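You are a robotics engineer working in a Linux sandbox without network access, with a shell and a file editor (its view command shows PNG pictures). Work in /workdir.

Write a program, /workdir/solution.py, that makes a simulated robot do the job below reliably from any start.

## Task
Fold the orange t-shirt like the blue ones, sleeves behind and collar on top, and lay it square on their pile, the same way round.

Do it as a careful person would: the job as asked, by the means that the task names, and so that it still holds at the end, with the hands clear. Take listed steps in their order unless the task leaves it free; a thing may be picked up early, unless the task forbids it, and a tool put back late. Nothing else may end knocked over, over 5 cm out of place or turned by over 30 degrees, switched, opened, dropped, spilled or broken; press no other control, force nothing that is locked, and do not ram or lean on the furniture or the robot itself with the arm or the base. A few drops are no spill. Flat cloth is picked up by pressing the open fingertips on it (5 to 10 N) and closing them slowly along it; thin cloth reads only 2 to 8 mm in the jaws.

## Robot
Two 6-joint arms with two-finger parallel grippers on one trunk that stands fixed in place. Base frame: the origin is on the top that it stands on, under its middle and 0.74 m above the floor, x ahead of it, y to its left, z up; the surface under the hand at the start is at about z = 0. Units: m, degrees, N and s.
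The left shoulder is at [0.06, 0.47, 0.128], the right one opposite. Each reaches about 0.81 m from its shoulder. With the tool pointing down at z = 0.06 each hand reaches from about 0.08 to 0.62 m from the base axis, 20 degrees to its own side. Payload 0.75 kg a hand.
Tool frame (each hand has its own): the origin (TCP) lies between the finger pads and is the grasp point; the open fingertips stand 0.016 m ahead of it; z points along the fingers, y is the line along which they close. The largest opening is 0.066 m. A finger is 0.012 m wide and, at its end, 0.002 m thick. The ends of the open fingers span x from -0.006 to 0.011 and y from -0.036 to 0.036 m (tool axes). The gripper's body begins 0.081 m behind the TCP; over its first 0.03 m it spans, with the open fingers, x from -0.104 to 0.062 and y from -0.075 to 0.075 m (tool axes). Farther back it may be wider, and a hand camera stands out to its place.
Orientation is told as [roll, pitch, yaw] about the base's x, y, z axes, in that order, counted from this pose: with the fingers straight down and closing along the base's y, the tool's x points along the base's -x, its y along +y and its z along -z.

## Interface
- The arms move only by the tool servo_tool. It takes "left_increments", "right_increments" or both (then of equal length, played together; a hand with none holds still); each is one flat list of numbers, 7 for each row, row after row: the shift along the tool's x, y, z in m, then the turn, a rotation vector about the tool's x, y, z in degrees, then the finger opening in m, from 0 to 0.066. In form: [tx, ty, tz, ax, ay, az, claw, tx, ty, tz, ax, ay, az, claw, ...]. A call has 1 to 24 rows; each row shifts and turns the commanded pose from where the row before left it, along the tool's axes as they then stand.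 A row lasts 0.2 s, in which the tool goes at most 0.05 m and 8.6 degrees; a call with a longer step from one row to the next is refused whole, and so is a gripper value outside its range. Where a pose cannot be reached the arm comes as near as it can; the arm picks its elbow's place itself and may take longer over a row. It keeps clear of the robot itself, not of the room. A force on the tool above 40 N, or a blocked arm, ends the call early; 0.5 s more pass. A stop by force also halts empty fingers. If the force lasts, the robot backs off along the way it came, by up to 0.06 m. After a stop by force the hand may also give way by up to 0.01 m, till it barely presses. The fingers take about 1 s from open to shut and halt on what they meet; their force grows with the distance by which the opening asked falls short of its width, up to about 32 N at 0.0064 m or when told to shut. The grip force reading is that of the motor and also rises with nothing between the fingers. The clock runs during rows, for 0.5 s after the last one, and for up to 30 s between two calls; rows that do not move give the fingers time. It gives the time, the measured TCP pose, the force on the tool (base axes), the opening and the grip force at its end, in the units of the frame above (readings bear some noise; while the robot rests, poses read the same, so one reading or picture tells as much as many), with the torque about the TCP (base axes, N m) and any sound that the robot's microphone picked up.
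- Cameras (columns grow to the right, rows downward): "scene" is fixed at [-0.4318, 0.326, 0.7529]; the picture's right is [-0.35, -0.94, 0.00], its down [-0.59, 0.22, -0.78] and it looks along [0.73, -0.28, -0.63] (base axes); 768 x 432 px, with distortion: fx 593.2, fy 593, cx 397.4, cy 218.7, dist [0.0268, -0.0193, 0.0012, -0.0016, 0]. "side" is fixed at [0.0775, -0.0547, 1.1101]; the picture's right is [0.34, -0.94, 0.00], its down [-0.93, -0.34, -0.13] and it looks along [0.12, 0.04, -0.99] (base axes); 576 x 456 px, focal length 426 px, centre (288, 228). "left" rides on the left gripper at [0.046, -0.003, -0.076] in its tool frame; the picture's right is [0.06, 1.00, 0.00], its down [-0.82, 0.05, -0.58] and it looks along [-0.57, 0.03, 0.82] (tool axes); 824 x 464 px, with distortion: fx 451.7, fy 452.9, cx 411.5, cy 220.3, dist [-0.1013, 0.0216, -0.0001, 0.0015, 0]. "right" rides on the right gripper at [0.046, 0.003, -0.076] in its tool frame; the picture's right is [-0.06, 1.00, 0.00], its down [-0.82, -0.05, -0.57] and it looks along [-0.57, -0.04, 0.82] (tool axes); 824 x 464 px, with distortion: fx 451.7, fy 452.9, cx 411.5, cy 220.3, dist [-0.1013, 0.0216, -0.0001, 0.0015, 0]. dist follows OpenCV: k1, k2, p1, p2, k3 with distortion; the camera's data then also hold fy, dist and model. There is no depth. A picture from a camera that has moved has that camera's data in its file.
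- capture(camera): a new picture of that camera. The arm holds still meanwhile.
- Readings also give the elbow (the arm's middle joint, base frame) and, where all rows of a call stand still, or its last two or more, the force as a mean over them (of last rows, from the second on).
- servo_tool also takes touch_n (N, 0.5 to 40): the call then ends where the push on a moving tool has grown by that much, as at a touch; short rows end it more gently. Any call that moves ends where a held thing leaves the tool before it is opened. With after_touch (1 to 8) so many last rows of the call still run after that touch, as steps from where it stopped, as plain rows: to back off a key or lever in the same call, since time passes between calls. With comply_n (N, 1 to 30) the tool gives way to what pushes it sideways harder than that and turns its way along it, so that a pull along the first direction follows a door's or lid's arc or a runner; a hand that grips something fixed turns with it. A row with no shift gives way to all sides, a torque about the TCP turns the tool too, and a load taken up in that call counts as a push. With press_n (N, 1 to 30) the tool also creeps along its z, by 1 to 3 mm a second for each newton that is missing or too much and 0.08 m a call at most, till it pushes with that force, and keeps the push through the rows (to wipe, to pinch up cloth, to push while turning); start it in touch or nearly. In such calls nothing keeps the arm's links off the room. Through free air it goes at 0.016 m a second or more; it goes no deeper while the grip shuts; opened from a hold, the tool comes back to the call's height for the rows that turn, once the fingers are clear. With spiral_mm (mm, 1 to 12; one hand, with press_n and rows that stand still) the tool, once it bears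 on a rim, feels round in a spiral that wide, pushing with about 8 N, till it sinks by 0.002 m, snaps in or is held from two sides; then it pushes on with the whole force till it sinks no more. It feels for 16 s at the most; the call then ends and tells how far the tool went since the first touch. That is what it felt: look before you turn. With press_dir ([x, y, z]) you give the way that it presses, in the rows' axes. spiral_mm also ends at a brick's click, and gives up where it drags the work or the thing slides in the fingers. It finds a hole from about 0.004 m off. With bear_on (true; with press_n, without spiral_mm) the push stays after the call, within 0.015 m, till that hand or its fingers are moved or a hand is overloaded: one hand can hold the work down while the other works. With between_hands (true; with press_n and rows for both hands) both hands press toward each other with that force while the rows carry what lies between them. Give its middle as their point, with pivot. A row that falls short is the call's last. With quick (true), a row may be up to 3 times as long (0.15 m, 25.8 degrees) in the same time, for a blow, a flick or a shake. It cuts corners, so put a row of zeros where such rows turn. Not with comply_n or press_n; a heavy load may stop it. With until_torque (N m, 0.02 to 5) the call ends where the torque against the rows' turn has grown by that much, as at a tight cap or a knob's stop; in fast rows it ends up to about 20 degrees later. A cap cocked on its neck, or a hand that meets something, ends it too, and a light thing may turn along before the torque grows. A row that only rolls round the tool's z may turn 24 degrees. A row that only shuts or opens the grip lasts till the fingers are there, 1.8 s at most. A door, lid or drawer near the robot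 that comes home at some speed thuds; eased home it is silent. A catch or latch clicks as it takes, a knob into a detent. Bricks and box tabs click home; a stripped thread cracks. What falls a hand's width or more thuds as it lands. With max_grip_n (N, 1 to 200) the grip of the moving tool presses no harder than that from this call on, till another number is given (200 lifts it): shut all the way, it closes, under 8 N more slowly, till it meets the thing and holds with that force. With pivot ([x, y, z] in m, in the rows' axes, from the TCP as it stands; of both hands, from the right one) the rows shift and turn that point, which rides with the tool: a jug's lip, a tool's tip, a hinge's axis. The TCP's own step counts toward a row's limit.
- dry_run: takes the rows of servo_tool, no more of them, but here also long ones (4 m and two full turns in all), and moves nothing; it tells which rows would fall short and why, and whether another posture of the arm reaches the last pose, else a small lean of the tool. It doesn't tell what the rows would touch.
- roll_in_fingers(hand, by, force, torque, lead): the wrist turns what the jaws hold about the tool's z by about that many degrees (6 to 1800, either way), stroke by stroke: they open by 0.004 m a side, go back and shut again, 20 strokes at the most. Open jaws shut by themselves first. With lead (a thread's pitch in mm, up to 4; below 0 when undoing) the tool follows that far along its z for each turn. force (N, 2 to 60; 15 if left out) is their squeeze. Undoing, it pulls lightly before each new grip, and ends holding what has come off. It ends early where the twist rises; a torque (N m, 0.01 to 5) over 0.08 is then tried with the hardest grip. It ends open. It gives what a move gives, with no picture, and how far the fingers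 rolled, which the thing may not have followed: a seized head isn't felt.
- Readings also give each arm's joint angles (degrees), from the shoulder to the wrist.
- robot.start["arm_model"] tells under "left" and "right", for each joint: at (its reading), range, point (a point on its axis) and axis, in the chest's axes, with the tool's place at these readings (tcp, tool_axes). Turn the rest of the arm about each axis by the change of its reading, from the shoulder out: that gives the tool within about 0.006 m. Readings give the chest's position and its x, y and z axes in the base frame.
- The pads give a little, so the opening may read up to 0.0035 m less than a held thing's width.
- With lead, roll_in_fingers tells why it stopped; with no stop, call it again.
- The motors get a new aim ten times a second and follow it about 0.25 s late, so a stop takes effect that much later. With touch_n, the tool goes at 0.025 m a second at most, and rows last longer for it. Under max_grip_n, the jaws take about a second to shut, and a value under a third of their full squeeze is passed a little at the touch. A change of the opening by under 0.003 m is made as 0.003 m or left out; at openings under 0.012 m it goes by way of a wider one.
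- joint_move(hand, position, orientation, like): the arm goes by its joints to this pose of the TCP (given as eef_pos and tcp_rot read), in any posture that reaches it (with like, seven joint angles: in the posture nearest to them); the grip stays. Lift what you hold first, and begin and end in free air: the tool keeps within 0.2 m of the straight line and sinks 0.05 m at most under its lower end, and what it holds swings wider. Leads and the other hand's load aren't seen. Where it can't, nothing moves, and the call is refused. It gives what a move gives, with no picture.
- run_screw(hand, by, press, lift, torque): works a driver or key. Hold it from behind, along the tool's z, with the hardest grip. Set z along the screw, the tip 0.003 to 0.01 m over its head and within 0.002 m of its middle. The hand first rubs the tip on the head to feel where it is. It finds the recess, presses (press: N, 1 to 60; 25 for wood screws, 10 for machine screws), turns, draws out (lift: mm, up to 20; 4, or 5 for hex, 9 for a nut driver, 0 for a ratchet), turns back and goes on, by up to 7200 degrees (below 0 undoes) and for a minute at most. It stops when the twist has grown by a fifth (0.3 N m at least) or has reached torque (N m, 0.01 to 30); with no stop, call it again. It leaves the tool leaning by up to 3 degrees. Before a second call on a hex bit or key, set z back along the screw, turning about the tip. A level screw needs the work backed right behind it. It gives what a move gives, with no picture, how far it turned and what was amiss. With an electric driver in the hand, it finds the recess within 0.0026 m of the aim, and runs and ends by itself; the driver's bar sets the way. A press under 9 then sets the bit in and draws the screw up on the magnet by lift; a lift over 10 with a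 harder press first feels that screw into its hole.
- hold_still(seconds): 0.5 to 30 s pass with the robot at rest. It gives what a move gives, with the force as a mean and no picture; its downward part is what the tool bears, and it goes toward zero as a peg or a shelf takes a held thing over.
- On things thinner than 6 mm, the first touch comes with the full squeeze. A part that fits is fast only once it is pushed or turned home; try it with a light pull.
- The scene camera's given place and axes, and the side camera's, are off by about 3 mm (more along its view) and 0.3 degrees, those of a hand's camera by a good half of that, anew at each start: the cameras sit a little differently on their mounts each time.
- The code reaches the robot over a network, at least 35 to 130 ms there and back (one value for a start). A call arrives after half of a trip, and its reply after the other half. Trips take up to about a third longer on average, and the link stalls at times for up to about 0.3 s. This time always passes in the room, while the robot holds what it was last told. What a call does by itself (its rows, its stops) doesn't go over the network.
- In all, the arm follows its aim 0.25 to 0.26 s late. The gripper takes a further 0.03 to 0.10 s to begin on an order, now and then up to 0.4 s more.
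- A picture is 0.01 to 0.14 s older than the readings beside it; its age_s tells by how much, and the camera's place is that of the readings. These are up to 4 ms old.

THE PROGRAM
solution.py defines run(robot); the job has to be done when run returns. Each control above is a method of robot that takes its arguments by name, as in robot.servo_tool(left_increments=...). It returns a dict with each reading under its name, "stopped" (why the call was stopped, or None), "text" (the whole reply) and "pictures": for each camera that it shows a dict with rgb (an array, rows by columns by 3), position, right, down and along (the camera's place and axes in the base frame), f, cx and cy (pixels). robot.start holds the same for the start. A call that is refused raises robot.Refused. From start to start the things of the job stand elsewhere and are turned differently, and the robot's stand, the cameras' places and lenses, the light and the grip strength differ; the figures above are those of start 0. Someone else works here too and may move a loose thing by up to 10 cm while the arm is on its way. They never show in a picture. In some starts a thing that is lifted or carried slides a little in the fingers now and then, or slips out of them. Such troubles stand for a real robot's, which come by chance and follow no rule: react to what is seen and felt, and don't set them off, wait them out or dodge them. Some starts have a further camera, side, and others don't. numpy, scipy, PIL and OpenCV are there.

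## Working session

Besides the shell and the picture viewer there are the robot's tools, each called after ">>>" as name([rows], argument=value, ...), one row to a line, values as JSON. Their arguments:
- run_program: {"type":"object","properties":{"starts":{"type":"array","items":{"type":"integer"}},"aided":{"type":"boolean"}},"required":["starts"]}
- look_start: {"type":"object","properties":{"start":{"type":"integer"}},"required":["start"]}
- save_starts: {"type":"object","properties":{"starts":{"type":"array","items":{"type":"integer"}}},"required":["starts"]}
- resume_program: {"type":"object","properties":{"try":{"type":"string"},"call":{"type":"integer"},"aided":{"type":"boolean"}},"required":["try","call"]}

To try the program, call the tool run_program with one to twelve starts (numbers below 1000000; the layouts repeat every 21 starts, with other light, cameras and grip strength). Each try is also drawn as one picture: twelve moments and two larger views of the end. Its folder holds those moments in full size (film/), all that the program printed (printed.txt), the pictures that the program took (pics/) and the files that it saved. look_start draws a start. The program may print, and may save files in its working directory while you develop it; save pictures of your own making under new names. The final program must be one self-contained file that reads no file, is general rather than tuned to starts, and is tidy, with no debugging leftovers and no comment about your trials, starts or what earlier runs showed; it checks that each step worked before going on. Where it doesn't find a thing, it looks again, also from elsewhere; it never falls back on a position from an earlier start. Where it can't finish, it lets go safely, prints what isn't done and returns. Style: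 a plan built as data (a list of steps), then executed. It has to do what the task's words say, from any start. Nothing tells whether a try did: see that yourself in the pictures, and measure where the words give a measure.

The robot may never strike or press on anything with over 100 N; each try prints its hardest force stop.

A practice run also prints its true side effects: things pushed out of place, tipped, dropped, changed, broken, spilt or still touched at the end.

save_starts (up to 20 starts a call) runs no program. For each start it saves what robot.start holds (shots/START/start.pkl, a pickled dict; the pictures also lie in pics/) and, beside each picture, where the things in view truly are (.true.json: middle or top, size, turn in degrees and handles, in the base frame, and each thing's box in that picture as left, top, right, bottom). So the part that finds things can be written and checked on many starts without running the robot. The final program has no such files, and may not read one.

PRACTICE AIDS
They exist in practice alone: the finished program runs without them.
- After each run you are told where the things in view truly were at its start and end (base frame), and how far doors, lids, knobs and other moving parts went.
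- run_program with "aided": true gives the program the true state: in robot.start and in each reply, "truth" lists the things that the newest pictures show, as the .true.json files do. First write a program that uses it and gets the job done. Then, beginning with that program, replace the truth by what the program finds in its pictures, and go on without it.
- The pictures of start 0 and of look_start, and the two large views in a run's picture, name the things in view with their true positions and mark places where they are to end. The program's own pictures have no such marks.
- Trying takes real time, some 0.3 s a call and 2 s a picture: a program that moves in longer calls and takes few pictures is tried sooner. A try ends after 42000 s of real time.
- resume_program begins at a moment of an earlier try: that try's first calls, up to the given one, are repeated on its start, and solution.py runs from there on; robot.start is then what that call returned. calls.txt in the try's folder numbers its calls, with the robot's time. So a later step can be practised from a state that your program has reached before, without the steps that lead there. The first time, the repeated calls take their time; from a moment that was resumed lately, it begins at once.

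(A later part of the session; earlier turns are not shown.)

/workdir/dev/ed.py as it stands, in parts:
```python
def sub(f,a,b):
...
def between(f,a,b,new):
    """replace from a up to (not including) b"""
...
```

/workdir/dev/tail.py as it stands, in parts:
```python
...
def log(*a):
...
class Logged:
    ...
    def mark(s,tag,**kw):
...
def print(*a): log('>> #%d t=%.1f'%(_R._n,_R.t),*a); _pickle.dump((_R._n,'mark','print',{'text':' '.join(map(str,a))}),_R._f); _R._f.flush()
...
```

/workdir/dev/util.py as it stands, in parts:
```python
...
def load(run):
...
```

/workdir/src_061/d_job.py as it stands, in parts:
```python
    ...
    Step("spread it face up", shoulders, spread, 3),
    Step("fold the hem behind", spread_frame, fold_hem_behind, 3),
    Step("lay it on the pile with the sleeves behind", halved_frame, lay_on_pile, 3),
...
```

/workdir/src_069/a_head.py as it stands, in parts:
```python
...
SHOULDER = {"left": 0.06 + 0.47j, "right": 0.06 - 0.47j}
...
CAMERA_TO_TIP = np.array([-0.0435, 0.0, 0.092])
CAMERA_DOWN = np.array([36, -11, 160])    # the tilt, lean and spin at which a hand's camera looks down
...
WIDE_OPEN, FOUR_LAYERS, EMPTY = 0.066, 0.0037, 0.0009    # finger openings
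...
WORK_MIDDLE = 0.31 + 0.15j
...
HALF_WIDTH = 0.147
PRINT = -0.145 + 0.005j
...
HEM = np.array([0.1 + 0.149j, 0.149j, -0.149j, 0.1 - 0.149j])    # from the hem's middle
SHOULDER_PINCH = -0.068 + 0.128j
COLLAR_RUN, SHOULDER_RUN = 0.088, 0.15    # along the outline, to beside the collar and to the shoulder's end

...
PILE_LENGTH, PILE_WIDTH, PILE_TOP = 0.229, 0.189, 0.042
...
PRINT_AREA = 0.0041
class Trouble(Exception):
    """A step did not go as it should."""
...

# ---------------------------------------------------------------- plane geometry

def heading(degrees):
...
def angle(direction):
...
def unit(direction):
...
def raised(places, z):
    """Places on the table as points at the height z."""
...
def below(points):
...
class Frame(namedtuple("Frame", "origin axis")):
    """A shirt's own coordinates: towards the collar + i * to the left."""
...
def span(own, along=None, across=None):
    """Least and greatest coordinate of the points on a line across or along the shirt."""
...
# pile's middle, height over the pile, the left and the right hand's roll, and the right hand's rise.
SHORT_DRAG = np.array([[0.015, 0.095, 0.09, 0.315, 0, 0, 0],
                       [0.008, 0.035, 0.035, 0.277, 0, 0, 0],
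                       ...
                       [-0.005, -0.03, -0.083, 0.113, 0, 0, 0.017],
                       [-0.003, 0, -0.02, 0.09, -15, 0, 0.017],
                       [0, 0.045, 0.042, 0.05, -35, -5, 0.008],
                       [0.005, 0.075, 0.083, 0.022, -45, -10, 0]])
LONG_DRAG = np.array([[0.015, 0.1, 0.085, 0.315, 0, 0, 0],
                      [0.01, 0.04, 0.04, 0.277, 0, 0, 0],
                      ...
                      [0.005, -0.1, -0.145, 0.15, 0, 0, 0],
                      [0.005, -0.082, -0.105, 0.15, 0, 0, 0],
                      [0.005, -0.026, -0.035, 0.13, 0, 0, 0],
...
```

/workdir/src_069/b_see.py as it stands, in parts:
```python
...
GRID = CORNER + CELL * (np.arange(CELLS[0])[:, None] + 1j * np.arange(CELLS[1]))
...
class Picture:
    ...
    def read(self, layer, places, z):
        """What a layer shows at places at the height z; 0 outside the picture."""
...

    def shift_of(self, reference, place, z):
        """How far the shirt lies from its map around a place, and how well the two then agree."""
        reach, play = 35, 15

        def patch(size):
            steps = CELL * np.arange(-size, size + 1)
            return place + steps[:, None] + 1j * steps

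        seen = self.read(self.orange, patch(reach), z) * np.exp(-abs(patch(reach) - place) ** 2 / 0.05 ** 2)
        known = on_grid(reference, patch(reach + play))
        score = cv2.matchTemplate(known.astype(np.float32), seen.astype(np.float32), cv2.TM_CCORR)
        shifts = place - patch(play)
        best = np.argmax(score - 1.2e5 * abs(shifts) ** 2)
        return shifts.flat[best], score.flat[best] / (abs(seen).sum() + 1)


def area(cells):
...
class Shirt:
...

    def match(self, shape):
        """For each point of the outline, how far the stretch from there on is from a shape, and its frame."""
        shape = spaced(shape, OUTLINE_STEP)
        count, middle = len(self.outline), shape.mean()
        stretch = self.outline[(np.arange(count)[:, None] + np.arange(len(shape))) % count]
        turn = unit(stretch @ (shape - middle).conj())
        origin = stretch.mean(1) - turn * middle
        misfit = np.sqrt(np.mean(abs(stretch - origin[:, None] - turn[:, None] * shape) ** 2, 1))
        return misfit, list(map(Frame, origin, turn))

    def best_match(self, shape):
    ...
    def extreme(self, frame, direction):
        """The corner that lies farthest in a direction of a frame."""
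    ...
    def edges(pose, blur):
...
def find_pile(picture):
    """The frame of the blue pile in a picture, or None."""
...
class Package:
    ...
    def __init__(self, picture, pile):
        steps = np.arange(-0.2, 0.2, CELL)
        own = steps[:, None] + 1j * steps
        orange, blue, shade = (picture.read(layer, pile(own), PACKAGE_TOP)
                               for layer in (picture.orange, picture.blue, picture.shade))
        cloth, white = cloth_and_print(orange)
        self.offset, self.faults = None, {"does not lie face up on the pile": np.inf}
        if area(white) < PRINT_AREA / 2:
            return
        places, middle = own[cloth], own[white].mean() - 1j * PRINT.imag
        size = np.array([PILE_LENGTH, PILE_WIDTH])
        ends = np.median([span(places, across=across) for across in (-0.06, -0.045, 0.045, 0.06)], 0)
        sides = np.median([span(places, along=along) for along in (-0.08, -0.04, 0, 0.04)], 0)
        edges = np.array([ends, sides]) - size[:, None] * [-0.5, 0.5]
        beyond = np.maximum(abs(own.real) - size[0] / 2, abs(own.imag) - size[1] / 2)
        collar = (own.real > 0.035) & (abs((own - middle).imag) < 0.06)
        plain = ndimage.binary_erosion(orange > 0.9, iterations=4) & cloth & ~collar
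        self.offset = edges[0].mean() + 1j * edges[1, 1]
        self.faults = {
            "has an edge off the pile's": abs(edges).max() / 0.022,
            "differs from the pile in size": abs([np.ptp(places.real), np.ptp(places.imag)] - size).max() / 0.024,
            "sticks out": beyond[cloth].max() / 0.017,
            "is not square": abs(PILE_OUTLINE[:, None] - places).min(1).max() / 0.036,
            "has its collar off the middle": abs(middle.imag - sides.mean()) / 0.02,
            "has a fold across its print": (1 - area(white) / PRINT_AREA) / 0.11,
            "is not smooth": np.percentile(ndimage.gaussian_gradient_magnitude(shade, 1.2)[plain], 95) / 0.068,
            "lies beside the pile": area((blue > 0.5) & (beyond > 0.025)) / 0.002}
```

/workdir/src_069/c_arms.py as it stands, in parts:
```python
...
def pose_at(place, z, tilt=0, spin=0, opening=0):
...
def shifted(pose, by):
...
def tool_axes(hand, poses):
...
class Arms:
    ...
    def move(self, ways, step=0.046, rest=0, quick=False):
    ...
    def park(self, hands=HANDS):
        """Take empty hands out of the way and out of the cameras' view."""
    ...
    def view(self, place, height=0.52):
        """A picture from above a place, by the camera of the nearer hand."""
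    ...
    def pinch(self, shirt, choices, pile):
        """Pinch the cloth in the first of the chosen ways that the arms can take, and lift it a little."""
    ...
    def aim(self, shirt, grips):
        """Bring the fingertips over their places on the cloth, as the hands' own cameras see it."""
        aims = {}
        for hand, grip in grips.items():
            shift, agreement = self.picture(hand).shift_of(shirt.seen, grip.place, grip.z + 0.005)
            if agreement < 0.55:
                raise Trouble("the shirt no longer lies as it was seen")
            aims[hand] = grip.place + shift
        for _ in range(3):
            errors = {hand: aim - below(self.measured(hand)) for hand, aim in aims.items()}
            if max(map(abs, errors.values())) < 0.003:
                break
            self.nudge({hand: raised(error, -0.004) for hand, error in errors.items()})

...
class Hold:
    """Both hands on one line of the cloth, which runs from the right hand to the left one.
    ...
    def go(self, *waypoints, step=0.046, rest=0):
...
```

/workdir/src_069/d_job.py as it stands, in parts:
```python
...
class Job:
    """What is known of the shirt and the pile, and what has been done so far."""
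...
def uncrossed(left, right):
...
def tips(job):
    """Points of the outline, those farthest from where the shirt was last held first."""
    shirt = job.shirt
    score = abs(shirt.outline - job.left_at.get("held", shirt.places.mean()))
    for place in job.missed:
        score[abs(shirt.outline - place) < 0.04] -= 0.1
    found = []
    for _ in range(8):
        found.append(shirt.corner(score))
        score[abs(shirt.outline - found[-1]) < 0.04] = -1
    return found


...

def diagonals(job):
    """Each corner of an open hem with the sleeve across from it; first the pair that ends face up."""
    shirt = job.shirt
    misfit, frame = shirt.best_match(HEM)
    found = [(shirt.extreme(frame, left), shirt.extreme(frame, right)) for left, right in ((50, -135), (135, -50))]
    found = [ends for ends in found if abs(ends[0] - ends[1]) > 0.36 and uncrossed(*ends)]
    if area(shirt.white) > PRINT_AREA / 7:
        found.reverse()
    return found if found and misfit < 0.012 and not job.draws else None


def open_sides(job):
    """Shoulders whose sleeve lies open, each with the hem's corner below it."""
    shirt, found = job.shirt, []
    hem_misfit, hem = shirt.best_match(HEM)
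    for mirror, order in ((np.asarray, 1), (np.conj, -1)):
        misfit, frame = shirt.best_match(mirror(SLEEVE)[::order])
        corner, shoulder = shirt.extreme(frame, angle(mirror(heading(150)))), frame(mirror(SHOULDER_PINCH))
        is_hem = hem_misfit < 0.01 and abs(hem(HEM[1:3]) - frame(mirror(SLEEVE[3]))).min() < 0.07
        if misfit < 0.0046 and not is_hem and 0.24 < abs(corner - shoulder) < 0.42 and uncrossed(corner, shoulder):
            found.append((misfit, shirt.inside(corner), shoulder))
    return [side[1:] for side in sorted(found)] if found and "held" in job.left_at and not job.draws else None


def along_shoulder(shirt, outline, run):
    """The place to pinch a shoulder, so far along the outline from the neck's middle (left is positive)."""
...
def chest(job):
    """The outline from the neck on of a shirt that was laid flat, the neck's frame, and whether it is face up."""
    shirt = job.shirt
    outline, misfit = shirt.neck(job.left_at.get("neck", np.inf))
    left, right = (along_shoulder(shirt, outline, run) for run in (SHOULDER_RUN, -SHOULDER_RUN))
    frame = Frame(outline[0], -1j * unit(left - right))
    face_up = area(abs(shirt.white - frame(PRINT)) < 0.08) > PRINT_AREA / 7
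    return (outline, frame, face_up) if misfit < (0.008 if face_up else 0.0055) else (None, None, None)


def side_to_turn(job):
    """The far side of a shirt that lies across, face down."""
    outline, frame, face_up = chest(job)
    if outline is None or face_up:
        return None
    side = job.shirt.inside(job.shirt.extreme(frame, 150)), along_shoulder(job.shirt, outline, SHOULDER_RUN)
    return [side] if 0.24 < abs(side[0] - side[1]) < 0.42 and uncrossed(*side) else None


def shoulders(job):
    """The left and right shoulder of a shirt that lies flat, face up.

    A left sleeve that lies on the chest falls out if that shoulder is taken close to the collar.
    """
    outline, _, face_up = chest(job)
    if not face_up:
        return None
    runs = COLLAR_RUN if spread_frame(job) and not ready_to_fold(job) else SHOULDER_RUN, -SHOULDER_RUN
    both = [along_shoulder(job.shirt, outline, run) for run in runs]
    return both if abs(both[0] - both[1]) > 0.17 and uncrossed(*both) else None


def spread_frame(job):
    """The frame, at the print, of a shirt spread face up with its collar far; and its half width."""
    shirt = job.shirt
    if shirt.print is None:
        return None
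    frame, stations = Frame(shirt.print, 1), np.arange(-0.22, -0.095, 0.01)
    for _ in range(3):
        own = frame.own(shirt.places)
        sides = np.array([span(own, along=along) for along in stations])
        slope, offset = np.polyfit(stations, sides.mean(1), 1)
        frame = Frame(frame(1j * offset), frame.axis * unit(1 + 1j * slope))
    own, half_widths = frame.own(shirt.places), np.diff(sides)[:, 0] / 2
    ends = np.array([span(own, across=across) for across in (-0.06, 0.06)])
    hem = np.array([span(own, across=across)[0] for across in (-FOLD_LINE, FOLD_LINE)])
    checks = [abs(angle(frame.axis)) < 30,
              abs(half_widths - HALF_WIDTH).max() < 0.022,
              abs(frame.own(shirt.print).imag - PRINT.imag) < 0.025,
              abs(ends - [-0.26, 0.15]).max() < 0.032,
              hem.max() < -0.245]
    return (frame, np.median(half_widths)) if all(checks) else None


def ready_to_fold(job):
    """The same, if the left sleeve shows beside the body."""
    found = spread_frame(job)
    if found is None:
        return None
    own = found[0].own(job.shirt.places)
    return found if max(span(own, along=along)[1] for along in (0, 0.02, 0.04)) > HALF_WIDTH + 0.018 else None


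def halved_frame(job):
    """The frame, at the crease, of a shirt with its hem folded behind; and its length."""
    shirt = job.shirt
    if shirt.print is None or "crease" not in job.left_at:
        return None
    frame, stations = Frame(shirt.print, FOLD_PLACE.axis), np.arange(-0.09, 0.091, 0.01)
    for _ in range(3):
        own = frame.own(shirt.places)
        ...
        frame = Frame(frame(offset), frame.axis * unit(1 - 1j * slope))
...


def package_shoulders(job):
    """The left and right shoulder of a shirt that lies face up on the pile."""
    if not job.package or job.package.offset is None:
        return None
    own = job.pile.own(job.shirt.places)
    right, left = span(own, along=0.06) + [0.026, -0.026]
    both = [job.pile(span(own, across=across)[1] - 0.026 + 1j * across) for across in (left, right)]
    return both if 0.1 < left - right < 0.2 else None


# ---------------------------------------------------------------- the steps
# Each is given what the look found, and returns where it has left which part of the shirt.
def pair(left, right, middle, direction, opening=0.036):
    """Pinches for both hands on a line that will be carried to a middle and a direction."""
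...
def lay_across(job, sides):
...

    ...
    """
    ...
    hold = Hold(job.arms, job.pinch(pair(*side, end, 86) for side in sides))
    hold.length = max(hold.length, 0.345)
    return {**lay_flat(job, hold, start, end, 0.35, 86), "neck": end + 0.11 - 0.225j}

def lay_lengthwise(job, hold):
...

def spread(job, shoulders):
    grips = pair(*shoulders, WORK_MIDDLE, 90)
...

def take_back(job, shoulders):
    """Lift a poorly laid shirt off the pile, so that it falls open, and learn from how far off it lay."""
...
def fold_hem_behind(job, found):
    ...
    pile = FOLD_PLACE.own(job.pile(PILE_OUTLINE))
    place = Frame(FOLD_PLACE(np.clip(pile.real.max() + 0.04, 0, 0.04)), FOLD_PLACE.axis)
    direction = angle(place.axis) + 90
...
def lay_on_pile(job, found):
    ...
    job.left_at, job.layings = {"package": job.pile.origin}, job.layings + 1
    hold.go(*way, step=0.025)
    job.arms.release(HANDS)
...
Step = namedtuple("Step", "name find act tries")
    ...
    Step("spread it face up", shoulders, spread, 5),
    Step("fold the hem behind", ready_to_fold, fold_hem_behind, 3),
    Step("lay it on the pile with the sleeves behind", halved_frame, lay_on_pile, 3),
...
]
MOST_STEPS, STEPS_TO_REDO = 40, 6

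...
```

```bash
cd /workdir; cat dev/build.py; cat dev/ed.py; ls dev; cat dev/tail.py; cat dev/sum.sh
```

```text
"""build.py [tail ...] : solution.py from src, with optional dev tails"""
import sys
s=''.join(open('/workdir/src/'+f).read() for f in('a_head.py','b_see.py','c_arms.py','d_job.py'))
for t in sys.argv[1:]: s+='\n\n'+open('/workdir/dev/'+t+'.py').read()
open('/workdir/solution.py','w').write(s)
def sub(f,a,b):
    p='/workdir/src/'+f; s=open(p).read(); assert s.count(a)==1,(f,s.count(a),a); open(p,'w').write(s.replace(a,b))
def between(f,a,b,new):
    """replace from a up to (not including) b"""
    p='/workdir/src/'+f; s=open(p).read(); assert s.count(a)==1,(f,a); i=s.index(a); j=s.index(b,i+1); open(p,'w').write(s[:i]+new+s[j:])
build.py
e10.py
e11.py
e14.py
e15.py
e16.py
e18.py
e20.py
e22.py
e23.py
e24.py
e29.py
e30.py
e31.py
e32.py
e33.py
e8.py
e9.py
ed.py
fake.py
fake2.py
fake3.py
film.py
gv.py
hang.py
hv.py
lib0.py
lib1.py
lib2.py
lib3.py
lib4.py
lib5.py
lib6.py
log.txt
logwrap.py
looks.py
lv.py
lz.py
mont.py
noside.py
pack.py
piles.py
pk.py
rs.py
sheet.py
short.py
sleeves.pkl
story.py
story2.py
strip.py
sum.sh
sv.py
t1.py
t10.py
t11.py
t12.py
t13.py
t14.py
t15.py
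t16.py
t17.py
t18.py
t19.py
t2.py
t20.py
t21.py
t22.py
t23.py
t24.py
t25.py
t26.py
t27.py
t28.py
t29.py
t3.py
t30.py
t31.py
t32.py
t4.py
t5.py
t6.py
t7.py
t8.py
t9.py
tail.py
util.py
vb.py
vv.py
vz.py
zb.py
zc.py
zh.py
zhang.py
zlog.py
zoom.py
zp.py
zq.py
zr.py
zs.sh
zt.py
zv.py
# ---- development logging
exec(r'''
import pickle as _pickle, time as _time, os as _os
np.set_printoptions(precision=3,suppress=True,linewidth=200); cv2.setNumThreads(1)
_LOG=open('log.txt','w'); _T0=_time.time()
START_NO=int(_os.getcwd().split('start')[-1].split('_')[0]) if 'start' in _os.getcwd() else 0
def log(*a):
    _LOG.write(' '.join(map(str,a))+'\n'); _LOG.flush()
class Logged:
    STD=('time:','left_','right_','chest','left joints','right joints','stops so far')
    def __init__(s,r): s._r=r; s.start=r.start; s.Refused=r.Refused; s._n=0; s._f=open('log.pkl','wb'); s.truth=None; s.pile=None; s.t=0; s._w('start',{},r.start)
    def _w(s,name,kw,rep):
        d={k:v for k,v in rep.items() if k!='pictures'}
        if rep.get('pictures'): d['pictures']={c:{k:(v if k!='rgb' else cv2.imencode('.jpg',v,[1,95])[1]) for k,v in p.items()} for c,p in rep['pictures'].items()}
        for o in rep.get('truth') or []:
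            if 'orange' in o['name']: s.truth=o
            if 'blue' in o['name'] and o['centre'][2]>.02: s.pile=o
        s.t=rep.get('time',s.t)
        _pickle.dump((s._n,name,kw,d),s._f); s._f.flush()
    def mark(s,tag,**kw):
        _pickle.dump((s._n,'mark',tag,dict(kw,truth_now=s.truth,pile_now=s.pile)),s._f); s._f.flush()
        o=s.truth
        log('#%d t=%.1f real=%.0f'%(s._n,s.t,_time.time()-_T0),tag,('top %s open %s'%(o.get('top_z'),o['lies_open'])) if o else '')
    def __getattr__(s,name):
        f=getattr(s._r,name)
        def g(**kw):
            try: rep=f(**kw)
            except s.Refused as e:
                log('  #%d %s REFUSED %s'%(s._n+1,name,e)); raise
            s._n+=1; s._w(name,kw,rep)
            ex=[l for l in rep['text'].split('\n') if not l.startswith(s.STD) and 'every row is in reach' not in l]
            if ex and name!='capture': log('  !! #%d %s: %s'%(s._n,name,' | '.join(ex)[:330]))
            return rep
        return g
def print(*a): log('>> #%d t=%.1f'%(_R._n,_R.t),*a); _pickle.dump((_R._n,'mark','print',{'text':' '.join(map(str,a))}),_R._f); _R._f.flush()
def _after(cls,name,f):
    old=getattr(cls,name)
    def new(*a,**k):
        r=old(*a,**k); f(r,*a,**k); return r
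    setattr(cls,name,new)
def _show(arms,tag,hands=HANDS):
    for h in hands:
        m=arms.measured(h); L=arms.reading
        log('    %s #%d t=%.1f'%(tag,_R._n,L['time']),h,m[:3],np.round(m[3:6]),'err',np.round((m-arms.sent[h])[:3]*1000),'F',L[h+'_wrist_force'],'op',L[h+'_opening'],L[h+'_gripper_force'])
def _looked(r,job):
    _R.mark('look',seen=np.round(job.shirt.seen*100).astype(np.int8),pile=tuple(job.pile),left_at=dict(job.left_at))
    t=_R.pile; e=''
    if t: T=Frame(below(t['centre']),heading(t['yaw']+90)); e='err %s %.1f'%(np.round(T.own(job.pile.origin)*1000),angle(job.pile.axis/T.axis))
    if job.package: log('    FAULTS',job.package.offset and np.round(job.package.offset*1000),' '.join('%s %.2f'%(k.split()[-1][:6],v) for k,v in job.package.faults.items()))
    log('    pile',np.round(job.pile.origin,3),round(angle(job.pile.axis),1),job.pile_from_above,e)
_after(Job,'look',_looked)
_after(Job,'survey_pile',lambda r,job:log('    surveyed',np.round(job.pile.origin,3),round(angle(job.pile.axis),1),_R.pile and (_R.pile['centre'],_R.pile['yaw']+90)))
_after(Picture,'shift_of',lambda r,*a:log('    shift',np.round(r[0]*1000),'agree %.2f'%r[1]))
_after(Arms,'view',lambda r,arms,place,*a:log('    view',np.round(place,3),a))
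_after(Arms,'press',lambda r,arms,grips:(_R.mark('grips',grips={h:tuple(g) for h,g in grips.items()}),_show(arms,'press',grips)))
def _gone(r,hold,*a,**k):
    _show(hold.arms,'hold'); _R.capture(camera='scene'); _R.mark('hang')
_after(Hold,'go',_gone)
_check=Arms.check_hold
def _checked(arms,hands):
    if not all(arms.holds(h) for h in hands): _show(arms,'lost',hands)
    _check(arms,hands)
Arms.check_hold=_checked
_run=run
def run(robot):
    global _R
    _R=Logged(robot)
    try: _run(_R)
    except Exception:
        import traceback; log(traceback.format_exc()); raise
''')
for r in $(ls -d /workdir/runs/$1_start* | sort -t t -k3 -n); do echo -n "== ${r##*start}: "; grep -E '^>>|!!|REFUSED|FAULTS|Error' $r/log.txt | sed -E 's/^>> #[0-9]+ t=[0-9.]+ //; s/draw the shirt out/D/; s/open it by its ends/E/; s/lay it across by (one side|a shoulder)/S/; s/turn the sleeve off the chest/V/; s/open it by hem and sleeve/C/; s/spread it face up/P/; s/turn it over/F/; s/fold the hem behind/H/; s/lay it on the pile.*/Z/; s/take it back off the pile/U/; s/Not done.*/NOT/; s/The shirt lies.*/DONE/; s/  !! (#[0-9]+) dry_run: (.)[a-z]+ hand[^(]*\(row [0-9, ]+: the arm (would meet the |is )?([a-z]+).*/(dry \2 \4)/' | cut -c1-110 | tr '\n' ' '; grep ' look ' $r/log.txt | tail -1 | cut -d' ' -f2,3; done
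```

```bash
cd /workdir; cp -r src src_070; cat > dev/e34.py <<'EOF'
from ed import *
# C
between('d_job.py','def diagonals(job):','def open_sides(job):','''def diagonals(job):
    """Each end of an open hem with the sleeve across from it; first the pair that ends face up."""
    shirt = job.shirt
    misfit, frame = shirt.best_match(HEM)
    left, right = (shirt.nearest(shirt.extreme(frame, 135 * side) - 0.055j * side * frame.axis) for side in (1, -1))
    found = [(left, shirt.extreme(frame, -50)), (shirt.extreme(frame, 50), right)]
    found = [ends for ends in found if abs(ends[0] - ends[1]) > 0.33 and uncrossed(*ends)]
    if area(shirt.white) > PRINT_AREA / 7:
        found.reverse()
    is_open = misfit < (0.02 if area(shirt.mask) > 0.085 else 0.012)
    return found if found and is_open and not job.draws else None


''')
sub('b_see.py','''    def match(self, shape):''','''    def nearest(self, place):
        return self.outline[np.argmin(abs(self.outline - place))]

    def match(self, shape):''')
# S, F
sub('a_head.py','SHOULDER_PINCH = -0.068 + 0.128j','SHOULDER_PINCH = -0.081 + 0.143j')
sub('a_head.py','''COLLAR_RUN, SHOULDER_RUN = 0.088, 0.15    # along the outline, to beside the collar and to the shoulder's end''',
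'''COLLAR_RUN, SHOULDER_RUN, SLEEVE_RUN = 0.088, 0.15, 0.175    # along the outline from the neck's middle''')
sub('d_job.py','along_shoulder(job.shirt, outline, SHOULDER_RUN)\n    return [side]','along_shoulder(job.shirt, outline, SLEEVE_RUN)\n    return [side]')
sub('d_job.py','hold.length = max(hold.length, 0.345)','hold.length = max(hold.length, 0.32)')
# P
sub('d_job.py','''    return (outline, frame, face_up) if misfit < (0.008 if face_up else 0.0055) else (None, None, None)''',
'''    print_fits = shirt.print is None or abs(shirt.print - frame(PRINT)) < 0.068
    return (outline, frame, face_up) if print_fits and misfit < (0.008 if face_up else 0.0055) else (None, None, None)''')
between('d_job.py','def shoulders(job):','def spread_frame(job):','''def sleeve_shows(shirt, frame, side):
    """Whether the left (1) or right (-1) sleeve lies out beside the body; the frame is at the print."""
    own = frame.own(shirt.places)
    return max(max(side * span(own, along=along)) for along in (0, 0.02, 0.04)) > HALF_WIDTH + 0.018


def shoulders(job):
    """The left and right shoulder of a shirt that lies flat, face up, and whether they are taken at their ends.

    A sleeve that is caught in its shoulder, and a hem that is folded behind, fall out of a grip beside the collar.
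    """
    shirt = job.shirt
    outline, frame, face_up = chest(job)
    if not face_up or "shoulders" in job.left_at and area(shirt.mask) < 0.09:
        return None
    at_print = Frame(frame(PRINT.real), frame.axis)
    caught = ["crease" in job.left_at or "shoulders" in job.left_at and not sleeve_shows(shirt, at_print, side)
              for side in (1, -1)]
    both = [along_shoulder(shirt, outline, run) for run in np.where(caught, COLLAR_RUN, SHOULDER_RUN) * [1, -1]]
    return (both, not any(caught)) if abs(both[0] - both[1]) > 0.12 and uncrossed(*both) else None


''')
sub('d_job.py','''              abs(half_widths - HALF_WIDTH).max() < 0.022,
              abs(frame.own(shirt.print).imag - PRINT.imag) < 0.025,''','''              abs(half_widths - HALF_WIDTH).max() < 0.022,
              np.median(half_widths) > HALF_WIDTH,
              abs(frame.own(shirt.print).imag - PRINT.imag) < 0.02,''')
between('d_job.py','def spread_frame(job):','    shirt = job.shirt\n    if shirt.print is None:\n        return None\n    frame, stations = Frame(shirt.print, 1)','''def spread_frame(job):
    """The frame, at the print, of a shirt spread face up with its collar far; and its half width."""
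''')
sub('d_job.py','''              hem.max() < -0.245]''','''              hem.max() < -0.245,
              sleeve_shows(shirt, frame, 1)]''')
between('d_job.py','def ready_to_fold(job):','def halved_frame(job):','')
sub('d_job.py','Step("fold the hem behind", ready_to_fold,','Step("fold the hem behind", spread_frame,')
between('d_job.py','def spread(job, shoulders):','def take_back(job, shoulders):','''def spread(job, found):
    both, by_ends = found
    grips = pair(*both, WORK_MIDDLE, 90, 0.036 if by_ends else 0.03)
    hold = Hold(job.arms, job.pinch([grips, dict(reversed(grips.items()))]))
    hold.length = np.clip(0.26, hold.length + 0.02, hold.length + (0.04 if by_ends else 0.025))
    left_at = lay_lengthwise(job, hold)
    return {**left_at, "shoulders": left_at["held"]} if by_ends else left_at


''')
# Z
sub('d_job.py','hold.go(*way, step=0.025)','hold.go(*way, step=0.04)')
between('a_head.py','SHORT_DRAG = np.array(','                       [-0.003, 0, -0.02, 0.09','''SHORT_DRAG = np.array([[0.009, 0.095, 0.09, 0.315, 0, 0, 0],
                       [0.002, 0.035, 0.035, 0.277, 0, 0, 0],
                       [-0.006, -0.03, -0.03, 0.256, 0, 0, 0],
                       [-0.009, -0.03, -0.085, 0.212, 0, 0, 0],
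                       [-0.007, -0.03, -0.108, 0.138, 0, 0, 0.013],
                       [-0.005, -0.03, -0.083, 0.113, 0, 0, 0.017],
''')
between('a_head.py','LONG_DRAG = np.array(','                      [0.005, -0.082, -0.105, 0.15','''LONG_DRAG = np.array([[0.009, 0.1, 0.085, 0.315, 0, 0, 0],
                      [0.004, 0.04, 0.04, 0.277, 0, 0, 0],
                      [-0.001, -0.035, -0.035, 0.255, 0, 0, 0],
                      [0.001, -0.097, -0.11, 0.2, 0, 0, 0],
                      [0.003, -0.1, -0.145, 0.15, 0, 0, 0],
''')
# U
between('d_job.py','def package_shoulders(job):','# ------','''def package_shoulders(job):
    """The places beside the collar of a shirt that lies face up on the pile, clear of the pile's edges."""
    if not job.package or job.package.offset is None:
        return None
    own = job.package.places
    sides = np.clip(span(own, along=0.06)[::-1] + [-0.034, 0.034], -0.062, 0.062)
    ends = np.clip([span(own, across=across)[1] - 0.03 for across in sides], 0.04, 0.08)
    return job.pile(ends + 1j * sides) if sides[0] - sides[1] > 0.09 else None


''')
sub('b_see.py','''        places, middle = own[cloth], own[white].mean() - 1j * PRINT.imag
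''','''        self.places = places = own[cloth]
        middle = own[white].mean() - 1j * PRINT.imag
''')
sub('c_arms.py','''        aims = {}
        for hand, grip in grips.items():
            shift, agreement = self.picture(hand).shift_of(shirt.seen, grip.place, grip.z + 0.005)
            if agreement < 0.55:
                raise Trouble("the shirt no longer lies as it was seen")
            aims[hand] = grip.place + shift
''','''        aims = {hand: grip.place for hand, grip in grips.items()}
        for hand in [hand for hand, grip in grips.items() if grip.z == 0]:
            picture = self.picture(hand)
            shift, agreement = picture.shift_of(picture.orange, shirt.seen, aims[hand], 0.005)
            if agreement < 0.55:
                raise Trouble("the shirt no longer lies as it was seen")
            aims[hand] += shift
''')
sub('c_arms.py','''"""Bring the fingertips over their places on the cloth, as the hands' own cameras see it."""''','''"""Bring the fingertips over their places; on the table, as the hands' own cameras see the cloth."""''')
sub('b_see.py','''    def shift_of(self, reference, place, z):
        """How far the shirt lies from its map around a place, and how well the two then agree."""''','''    def shift_of(self, layer, reference, place, z):
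        """How far a layer lies from its map around a place, and how well the two then agree."""''')
sub('b_see.py','seen = self.read(self.orange, patch(reach), z)','seen = self.read(layer, patch(reach), z)')
sub('d_job.py','MOST_STEPS, STEPS_TO_REDO = 40, 6','MOST_STEPS, STEPS_TO_REDO = 70, 10')
EOF
cd dev && python3 e34.py && cd .. && python3 dev/build.py && python3 -c "import solution" ; cat dev/piles.py | head -30; cat dev/vz.py | head -60; cat dev/short.py dev/noside.py
```

```text
import json,glob,numpy as np
np.set_printoptions(precision=3,suppress=True,linewidth=200)
rows=[]
for d in sorted(glob.glob('shots/*'),key=lambda s:(int(s.split('/')[1])%21,int(s.split('/')[1]))):
    T={}
    for f in glob.glob(d+'/pics/*.true.json'):
        for o in json.load(open(f))['things']:
            k=o['name']+('T' if 'blue' in o['name'] and o['centre'][2]>.02 else ''); T[k]=o
    p=T['folded blue t-shirtT']; c=np.array(p['centre'][:2]); a=np.radians(p['yaw']+90); u=np.array([np.cos(a),np.sin(a)]); v=np.array([-u[1],u[0]])
    FL=c+.105*u+.07*v; NL=c-.115*u+.07*v; NR=c-.115*u-.07*v
    b=T.get('shallow washing basket',{}).get('centre',[0,0,0])
    n=int(d.split('/')[1])
    print('%7d %2d'%(n,n%21),c,round(np.degrees(a)),p['size'],'FL',FL,'r=%.2f'%np.hypot(*(FL-[.06,.47])),'NL',NL,'r=%.2f'%np.hypot(*(NL-[.06,.47])),'rNR=%.2f'%np.hypot(*(NR-[.06,-.47])),'heap',T['orange t-shirt']['centre'][:2],'basket',b[:2])
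def zigzag2(target, length, var):
    def furthest(along):
        across = np.arange(-0.2, 0.1, 0.002)
        return across[np.argmax(abs(target(along + length / 2 + 1j * across) - SHOULDER["left"]) < 0.8)]
    share = np.interp(furthest(0), [LONG_DRAG[:, 1].min(), SHORT_DRAG[:, 1].min()], [1, 0])
    way = []; T=SHORT_DRAG + share * (LONG_DRAG - SHORT_DRAG)
    for col,a,b,d in var.get('add',[]): T[a:b,col]+=d
    for along, left, right, z, left_roll, right_roll, rise in T:
        left = max(left, furthest(along))
        right = left + var.get('lead',1)*(right-left)
        tip = target(along + length / 2 + 1j * left)
        direction = angle(target.axis) + np.degrees(np.arcsin(min((left - right) / length, 0.65)))
        half = length / 2 * heading(direction)
        left_roll *= np.clip((0.74 - abs(tip - SHOULDER["left"])) / 0.14, 0, 1)
        right_roll += 25 * np.clip((0.145 - abs(tip - 2 * half - TRUNK)) / 0.03, 0, 1)
        way.append((tip - half, direction, PILE_TOP + z, left_roll, right_roll, rise))
    return way,share
VARS=[('base',{}),('fast',dict(step=.046)),('z-',dict(add=[(3,0,6,-.018)])),('z+',dict(add=[(3,0,6,.018)])),
      ('nolead',dict(lead=.3)),('lead+',dict(add=[(2,3,6,-.025)])),('a-',dict(add=[(0,0,7,-.02)])),('a+',dict(add=[(0,0,7,.015)])),
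      ('ret+',dict(add=[(3,5,8,.03)])),('ret-',dict(add=[(3,5,8,-.025)])),('rise-',dict(add=[(6,1,5,-.03)])),('rise+',dict(add=[(6,1,6,.025)])),
      ('steps',dict(steps=1))]
def lay_again(job,found):
    frame, length = found
    crease_end, collar_end = 0.02, 0.155
    hold = Hold(job.arms, job.pinch([{
        "left": Grip(frame(collar_end + 1j * FOLD_LINE), frame.axis, 0.05, -19, FOUR_LAYERS),
        "right": Grip(frame(crease_end + 1j * FOLD_LINE), frame.axis, 0.052, 27, FOUR_LAYERS)}]),
        floor=PILE_TOP + 0.02)
    hold.length += 0.018
    target=Frame(job.pile((crease_end + collar_end - length) / 2), job.pile.axis)
    job.left_at={"package": job.pile.origin}
    for k,(name,var) in enumerate(VARS):
        way,share=zigzag2(target,hold.length,var)
        over, direction, z = way[0][:3]
        if k: hold.go((last,direction,.16),(over,direction,z+.04),rest=1)
        else:
            hold.go((hold.middle - 0.06j * frame.axis, hold.direction, 0.2),(max(over.real, CLEAR_OF_TRUNK) + 1j * over.imag, direction, z), rest=1)
            hold.trim()
        if var.get('steps'):
            for w in way: hold.go(w,step=.025); _R.capture(camera='side'); _R.mark('stepped',pile=tuple(job.pile))
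        else:
            hold.go(*way, step=var.get('step',.025)); _R.capture(camera='side')
        last=way[-1][0]
        _R.mark('laid',pile=tuple(job.pile),name=name,share=share,hands=[job.arms.measured(h) for h in HANDS])
    job.arms.release(HANDS)
    return job.left_at
PLAN[-2]=PLAN[-2]._replace(act=lay_again)
def _run(robot):
    job=Job(robot)
    for k in range(15):
        try:
            job.look()
            if job.package or k>=13 and not halved_frame(job) or k>=12 and not(halved_frame(job) or ready_to_fold(job)): break
            take_next_step(job)
        except (Trouble,robot.Refused) as t: print('  %s'%t); let_go(job)
MOST_STEPS, STEPS_TO_REDO = 16, 4
NOSIDE=(105,111,116)
if START_NO in NOSIDE:
    _after(Job,'__init__',lambda r,job,robot:setattr(job,'cameras',['scene']))
    _l=Job.look_at_shirt
    def _ls(job,*a): _R.capture(camera='side'); _l(job,*a)
    Job.look_at_shirt=_ls
```

```bash
cd /workdir; python3 - <<'EOF'
import json,glob,numpy as np
for s in range(21):
    f=glob.glob(f'shots/{s}/**/*scene*.true.json',recursive=True)
    if not f: print(s,'none'); continue
    d=json.load(open(f[0])); d=d if isinstance(d,list) else d.get('things',d)
    out=[]
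    for o in d:
        if 'blue' in o['name'] and o['centre'][2]>.02 or 'bask' in o['name']:
            out.append((o['name'][:8],np.round(o['centre'],3).tolist(),o.get('size'),o.get('yaw')))
    print(s,out[-3:])
EOF
```

```text
0 [('folded b', [0.259, -0.218, 0.031], [0.189, 0.229, 0.021], -107.0), ('shallow ', [0.48, 0.65, 0.03], [0.27, 0.22, 0.06], -90.0)]
1 [('shallow ', [0.43, 0.6, 0.03], [0.27, 0.22, 0.06], -90.0), ('folded b', [0.073, -0.228, 0.031], [0.189, 0.229, 0.021], -75.0)]
2 [('folded b', [0.207, -0.188, 0.031], [0.189, 0.229, 0.021], -96.0), ('shallow ', [0.43, 0.6, 0.03], [0.27, 0.22, 0.06], -90.0)]
3 [('folded b', [0.233, -0.251, 0.031], [0.189, 0.229, 0.021], -104.0), ('shallow ', [0.48, 0.55, 0.03], [0.27, 0.22, 0.06], -90.0)]
4 [('folded b', [0.099, -0.216, 0.031], [0.189, 0.229, 0.021], -107.0)]
5 [('folded b', [0.24, -0.265, 0.031], [0.189, 0.229, 0.021], -90.0), ('shallow ', [0.48, 0.65, 0.03], [0.27, 0.22, 0.06], -90.0)]
6 [('shallow ', [0.48, 0.6, 0.03], [0.27, 0.22, 0.06], -90.0), ('folded b', [0.156, -0.177, 0.031], [0.189, 0.229, 0.021], -97.0)]
7 [('shallow ', [0.48, 0.65, 0.03], [0.27, 0.22, 0.06], -90.0), ('folded b', [0.24, -0.138, 0.031], [0.189, 0.229, 0.021], -64.0)]
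8 [('folded b', [0.199, -0.216, 0.031], [0.189, 0.229, 0.021], -62.0)]
9 [('folded b', [0.192, -0.201, 0.031], [0.189, 0.229, 0.021], -108.0), ('shallow ', [0.48, 0.65, 0.03], [0.27, 0.22, 0.06], -90.0)]
10 [('folded b', [0.252, -0.206, 0.031], [0.189, 0.229, 0.021], -89.0), ('shallow ', [0.48, 0.6, 0.03], [0.27, 0.22, 0.06], -90.0)]
11 [('folded b', [0.254, -0.226, 0.031], [0.189, 0.229, 0.021], -115.0)]
12 [('shallow ', [0.43, 0.6, 0.03], [0.27, 0.22, 0.06], -90.0), ('folded b', [0.071, -0.226, 0.031], [0.189, 0.229, 0.021], -111.0)]
13 [('folded b', [0.179, -0.214, 0.031], [0.189, 0.229, 0.021], -117.0), ('shallow ', [0.43, 0.65, 0.03], [0.27, 0.22, 0.06], -90.0)]
14 [('shallow ', [0.43, 0.6, 0.03], [0.27, 0.22, 0.06], -90.0), ('folded b', [0.151, -0.202, 0.031], [0.189, 0.229, 0.021], -63.0)]
15 [('folded b', [0.165, -0.236, 0.031], [0.189, 0.229, 0.021], -86.0), ('shallow ', [0.43, 0.6, 0.03], [0.27, 0.22, 0.06], -90.0)]
16 [('folded b', [0.151, -0.214, 0.031], [0.189, 0.229, 0.021], -59.0), ('shallow ', [0.48, 0.65, 0.03], [0.27, 0.22, 0.06], -90.0)]
17 [('folded b', [0.108, -0.205, 0.031], [0.189, 0.229, 0.021], -82.0), ('shallow ', [0.43, 0.6, 0.03], [0.27, 0.22, 0.06], -90.0)]
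18 [('folded b', [0.22, -0.255, 0.031], [0.189, 0.229, 0.021], -105.0), ('shallow ', [0.48, 0.55, 0.03], [0.27, 0.22, 0.06], -90.0)]
19 [('folded b', [0.266, -0.271, 0.031], [0.189, 0.229, 0.021], -73.0)]
20 [('folded b', [0.222, -0.246, 0.031], [0.189, 0.229, 0.021], -81.0), ('shallow ', [0.48, 0.55, 0.03], [0.27, 0.22, 0.06], -90.0)]
```

```bash
cd /workdir; cat > dev/e35.py <<'EOF'
from ed import *
sub('d_job.py','np.clip(pile.real.max() + 0.04, 0, 0.04)','np.clip(pile.real.max() + 0.06, 0, 0.04)')
EOF
cd dev && python3 e35.py; cd ..; sed -i 's/^_after(Picture,.shift_of.*/_after(Picture,"shift_of",lambda r,*a:log("    shift",np.round(r[0]*1000),"agree %.2f"%r[1]))/' dev/tail.py
cat > dev/vs.py <<'EOF'
def pile_map(pile):
    own=pile.own(GRID); side=np.interp(abs(own.imag),[0,.028,.052,.0945],[.102,.105,.1145,.092])
    return np.where((abs(own.imag)<PILE_WIDTH/2)&(own.real<side)&(own.real>-PILE_LENGTH/2),1.,-1.)
def _run(robot):
    job=Job(robot); arms=job.arms
    arms.park()
    fixed={n:arms.picture(n) for n in job.cameras}
    t=_R.pile; T=Frame(below(t['centre']),heading(t['yaw']+90))
    def err(tag,p): log('ERR',tag,p and np.round(T.own(p.origin)*1000),p and round(angle(p.axis/T.axis),1))
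    err('side',find_pile(fixed['side'])); pile=find_pile(fixed['scene']); err('scene',pile)
    known=pile_map(pile)
    for name in('out','down'):
        found=[]
        for own in(.092-.0945j,.092+.0945j):
            c=pile(own)
            if name=='out': pose=pose_at(c-.012*unit(c-SHOULDER['right']),PILE_TOP+.03,0,0,WIDE_OPEN)
            else:
                pose=np.r_[raised(c,PILE_TOP+.13),CAMERA_DOWN,WIDE_OPEN]; pose=shifted(pose,tool_axes('right',pose).apply(CAMERA_TO_TIP))
            arms.move({'right':[shifted(pose,[0,0,.07])]},quick=True)
            arms.move({'right':[pose]},step=.04,rest=2)
            p=arms.picture('right'); _R.mark('corner',name=name,pile=tuple(pile),own=own)
            s,a=p.shift_of(p.blue,known,c,PILE_TOP-.004); found.append(c+s)
            log('ERR   ',name,np.round((T.own(c+s)-own)*1000),'agree %.2f'%a)
            arms.move({'right':[shifted(pose,[0,0,.07])]},quick=True)
        axis=-1j*unit(found[1]-found[0]); err(name,Frame(np.mean(found)-.092*axis,axis))
        arms.park()
    for k in range(2):
        err('high',find_pile(arms.view(pile.origin,.48))); arms.park()
        if k==0: arms.move({'right':[pose_at(.3+.1j,.1,20,-90)]},quick=True); arms.park()
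EOF
python3 dev/build.py tail vs; python3 -c "import solution"
```

```text
(no output)
```

>>> run_program(starts=[654321,18,19,111,116,123,7,12], aided=true)

```text
start 654321: the program ran to its end; ended at 46 s after 31 calls; force stops 0; side effects: none; picture: runs/071_start654321/film.png
truly, at the start (base frame, m): orange t-shirt middle [0.219, 0.025, 0.028], its own corners (two of the hem, then the upper outer ends) [[0.181, -0.01, 0.002], [0.194, 0.05, 0.002], [0.154, 0.066, 0.01], [0.242, -0.04, 0.001]], the middle of its top edge [0.275, 0.052, 0.016], 20% lying open; folded blue t-shirt middle [0.233, -0.251, 0.031], turned -104.0 degrees; folded blue t-shirt middle [0.231, -0.249, 0.01], turned -107.0 degrees
truly, at the end (base frame, m): orange t-shirt middle [0.219, 0.025, 0.028], its own corners (two of the hem, then the upper outer ends) [[0.181, -0.01, 0.002], [0.194, 0.05, 0.002], [0.154, 0.066, 0.01], [0.242, -0.04, 0.001]], the middle of its top edge [0.275, 0.052, 0.016], 20% lying open; shallow washing basket middle [0.48, 0.55, 0.03], turned -90.0 degrees; folded blue t-shirt middle [0.233, -0.251, 0.031], turned -104.0 degrees; folded blue t-shirt middle [0.231, -0.249, 0.01], turned -107.0 degrees

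start 18: the program crashed; ended at 4 s after 5 calls; force stops 0; side effects: none; picture: runs/071_start18/film.png
truly, at the start (base frame, m): orange t-shirt middle [0.245, 0.071, 0.028], its own corners (two of the hem, then the upper outer ends) [[0.212, 0.032, 0.002], [0.218, 0.093, 0.002], [0.176, 0.104, 0.01], [0.276, 0.01, 0.001]], the middle of its top edge [0.298, 0.105, 0.016], 20% lying open; folded blue t-shirt middle [0.22, -0.255, 0.031], turned -105.0 degrees; folded blue t-shirt middle [0.219, -0.252, 0.01], turned -108.0 degrees; shallow washing basket middle [0.48, 0.55, 0.03], turned -90.0 degrees
truly, at the end (base frame, m): orange t-shirt middle [0.245, 0.071, 0.028], its own corners (two of the hem, then the upper outer ends) [[0.212, 0.032, 0.002], [0.218, 0.093, 0.002], [0.176, 0.104, 0.01], [0.276, 0.01, 0.001]], the middle of its top edge [0.298, 0.105, 0.016], 20% lying open; shallow washing basket middle [0.48, 0.55, 0.03], turned -90.0 degrees; folded blue t-shirt middle [0.22, -0.255, 0.031], turned -105.0 degrees; folded blue t-shirt middle [0.219, -0.252, 0.01], turned -108.0 degrees
Traceback (most recent call last):
  File "<string>", line 67, in run
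  File "solution.py", line 1335, in _run
    known=pile_map(pile)
  File "solution.py", line 1326, in pile_map
    own=pile.own(GRID); side=np.interp(abs(own.imag),[0,.028,.052,.0945],[.102,.105,.1145,.092])
        ^^^^^^^^
AttributeError: 'NoneType' object has no attribute 'own'

start 19: the program crashed; ended at 4 s after 5 calls; force stops 0; side effects: none; picture: runs/071_start19/film.png
truly, at the start (base frame, m): orange t-shirt middle [0.213, 0.08, 0.028], its own corners (two of the hem, then the upper outer ends) [[0.17, 0.053, 0.002], [0.194, 0.11, 0.002], [0.157, 0.133, 0.01], [0.224, 0.012, 0.001]], the middle of its top edge [0.274, 0.096, 0.016], 20% lying open; folded blue t-shirt middle [0.266, -0.271, 0.031], turned -73.0 degrees; folded blue t-shirt middle [0.264, -0.264, 0.01], turned -76.0 degrees
truly, at the end (base frame, m): orange t-shirt middle [0.213, 0.08, 0.028], its own corners (two of the hem, then the upper outer ends) [[0.17, 0.053, 0.002], [0.194, 0.11, 0.002], [0.157, 0.133, 0.01], [0.224, 0.012, 0.001]], the middle of its top edge [0.274, 0.096, 0.016], 20% lying open; shallow washing basket middle [0.48, 0.55, 0.03], turned -90.0 degrees; folded blue t-shirt middle [0.266, -0.271, 0.031], turned -73.0 degrees; folded blue t-shirt middle [0.264, -0.264, 0.01], turned -76.0 degrees
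Traceback (most recent call last):
  File "<string>", line 67, in run
  File "solution.py", line 1335, in _run
    known=pile_map(pile)
  File "solution.py", line 1326, in pile_map
    own=pile.own(GRID); side=np.interp(abs(own.imag),[0,.028,.052,.0945],[.102,.105,.1145,.092])
        ^^^^^^^^
AttributeError: 'NoneType' object has no attribute 'own'

start 111: the program ran to its end; ended at 46 s after 31 calls; force stops 0; side effects: none; picture: runs/071_start111/film.png
truly, at the start (base frame, m): orange t-shirt middle [0.232, 0.161, 0.028], its own corners (two of the hem, then the upper outer ends) [[0.19, 0.131, 0.002], [0.21, 0.189, 0.002], [0.171, 0.209, 0.01], [0.247, 0.094, 0.001]], the middle of its top edge [0.291, 0.182, 0.016], 20% lying open; shallow washing basket middle [0.48, 0.6, 0.03], turned -90.0 degrees; folded blue t-shirt middle [0.156, -0.177, 0.031], turned -97.0 degrees; folded blue t-shirt middle [0.154, -0.179, 0.01], turned -99.0 degrees
truly, at the end (base frame, m): orange t-shirt middle [0.232, 0.161, 0.028], its own corners (two of the hem, then the upper outer ends) [[0.19, 0.131, 0.002], [0.21, 0.189, 0.002], [0.171, 0.209, 0.01], [0.247, 0.094, 0.001]], the middle of its top edge [0.291, 0.182, 0.016], 20% lying open; shallow washing basket middle [0.48, 0.6, 0.03], turned -90.0 degrees

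start 116: the program ran to its end; ended at 47 s after 31 calls; force stops 0; side effects: none; picture: runs/071_start116/film.png
truly, at the start (base frame, m): orange t-shirt middle [0.162, 0.073, 0.028], its own corners (two of the hem, then the upper outer ends) [[0.139, 0.027, 0.002], [0.13, 0.087, 0.002], [0.087, 0.087, 0.01], [0.207, 0.02, 0.001]], the middle of its top edge [0.205, 0.118, 0.015], 20% lying open; folded blue t-shirt middle [0.254, -0.226, 0.031], turned -115.0 degrees; folded blue t-shirt middle [0.252, -0.218, 0.01], turned -118.0 degrees; shallow washing basket middle [0.48, 0.55, 0.03], turned -90.0 degrees
truly, at the end (base frame, m): orange t-shirt middle [0.162, 0.073, 0.028], its own corners (two of the hem, then the upper outer ends) [[0.139, 0.027, 0.002], [0.13, 0.087, 0.002], [0.087, 0.087, 0.01], [0.207, 0.02, 0.001]], the middle of its top edge [0.205, 0.118, 0.015], 20% lying open; shallow washing basket middle [0.48, 0.55, 0.03], turned -90.0 degrees; folded blue t-shirt middle [0.254, -0.226, 0.031], turned -115.0 degrees; folded blue t-shirt middle [0.252, -0.218, 0.01], turned -118.0 degrees

start 123: the program crashed; ended at 4 s after 5 calls; force stops 0; side effects: none; picture: runs/071_start123/film.png
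truly, at the start (base frame, m): orange t-shirt middle [0.245, 0.071, 0.028], its own corners (two of the hem, then the upper outer ends) [[0.212, 0.032, 0.002], [0.218, 0.093, 0.002], [0.176, 0.104, 0.01], [0.276, 0.01, 0.001]], the middle of its top edge [0.298, 0.105, 0.016], 20% lying open; folded blue t-shirt middle [0.22, -0.255, 0.031], turned -105.0 degrees; folded blue t-shirt middle [0.219, -0.252, 0.01], turned -108.0 degrees; shallow washing basket middle [0.48, 0.55, 0.03], turned -90.0 degrees
truly, at the end (base frame, m): orange t-shirt middle [0.245, 0.071, 0.028], its own corners (two of the hem, then the upper outer ends) [[0.212, 0.032, 0.002], [0.218, 0.093, 0.002], [0.176, 0.104, 0.01], [0.276, 0.01, 0.001]], the middle of its top edge [0.298, 0.105, 0.016], 20% lying open; shallow washing basket middle [0.48, 0.55, 0.03], turned -90.0 degrees; folded blue t-shirt middle [0.22, -0.255, 0.031], turned -105.0 degrees; folded blue t-shirt middle [0.219, -0.252, 0.01], turned -108.0 degrees
Traceback (most recent call last):
  File "<string>", line 67, in run
  File "solution.py", line 1335, in _run
    known=pile_map(pile)
  File "solution.py", line 1326, in pile_map
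    own=pile.own(GRID); side=np.interp(abs(own.imag),[0,.028,.052,.0945],[.102,.105,.1145,.092])
        ^^^^^^^^
AttributeError: 'NoneType' object has no attribute 'own'

start 7: the program ran to its end; ended at 46 s after 31 calls; force stops 0; side effects: none; picture: runs/071_start7/film.png
truly, at the start (base frame, m): orange t-shirt middle [0.158, 0.177, 0.028], its own corners (two of the hem, then the upper outer ends) [[0.121, 0.141, 0.002], [0.133, 0.201, 0.002], [0.092, 0.215, 0.01], [0.183, 0.112, 0.001]], the middle of its top edge [0.214, 0.205, 0.015], 20% lying open; shallow washing basket middle [0.48, 0.65, 0.03], turned -90.0 degrees; folded blue t-shirt middle [0.24, -0.138, 0.031], turned -64.0 degrees; folded blue t-shirt middle [0.237, -0.138, 0.01], turned -66.0 degrees
truly, at the end (base frame, m): orange t-shirt middle [0.158, 0.177, 0.028], its own corners (two of the hem, then the upper outer ends) [[0.121, 0.141, 0.002], [0.133, 0.201, 0.002], [0.092, 0.215, 0.01], [0.183, 0.112, 0.001]], the middle of its top edge [0.214, 0.205, 0.015], 20% lying open; shallow washing basket middle [0.48, 0.65, 0.03], turned -90.0 degrees

start 12: the program ran to its end; ended at 50 s after 32 calls; force stops 0; side effects: none; picture: runs/071_start12/film.png
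truly, at the start (base frame, m): orange t-shirt middle [0.187, 0.094, 0.028], its own corners (two of the hem, then the upper outer ends) [[0.145, 0.065, 0.002], [0.167, 0.123, 0.002], [0.129, 0.144, 0.01], [0.2, 0.027, 0.001]], the middle of its top edge [0.247, 0.113, 0.015], 20% lying open; shallow washing basket middle [0.43, 0.6, 0.03], turned -90.0 degrees; folded blue t-shirt middle [0.071, -0.226, 0.031], turned -111.0 degrees
truly, at the end (base frame, m): orange t-shirt middle [0.187, 0.094, 0.028], its own corners (two of the hem, then the upper outer ends) [[0.145, 0.065, 0.002], [0.167, 0.123, 0.002], [0.129, 0.144, 0.01], [0.2, 0.027, 0.001]], the middle of its top edge [0.247, 0.113, 0.015], 20% lying open; shallow washing basket middle [0.43, 0.6, 0.03], turned -90.0 degrees
```

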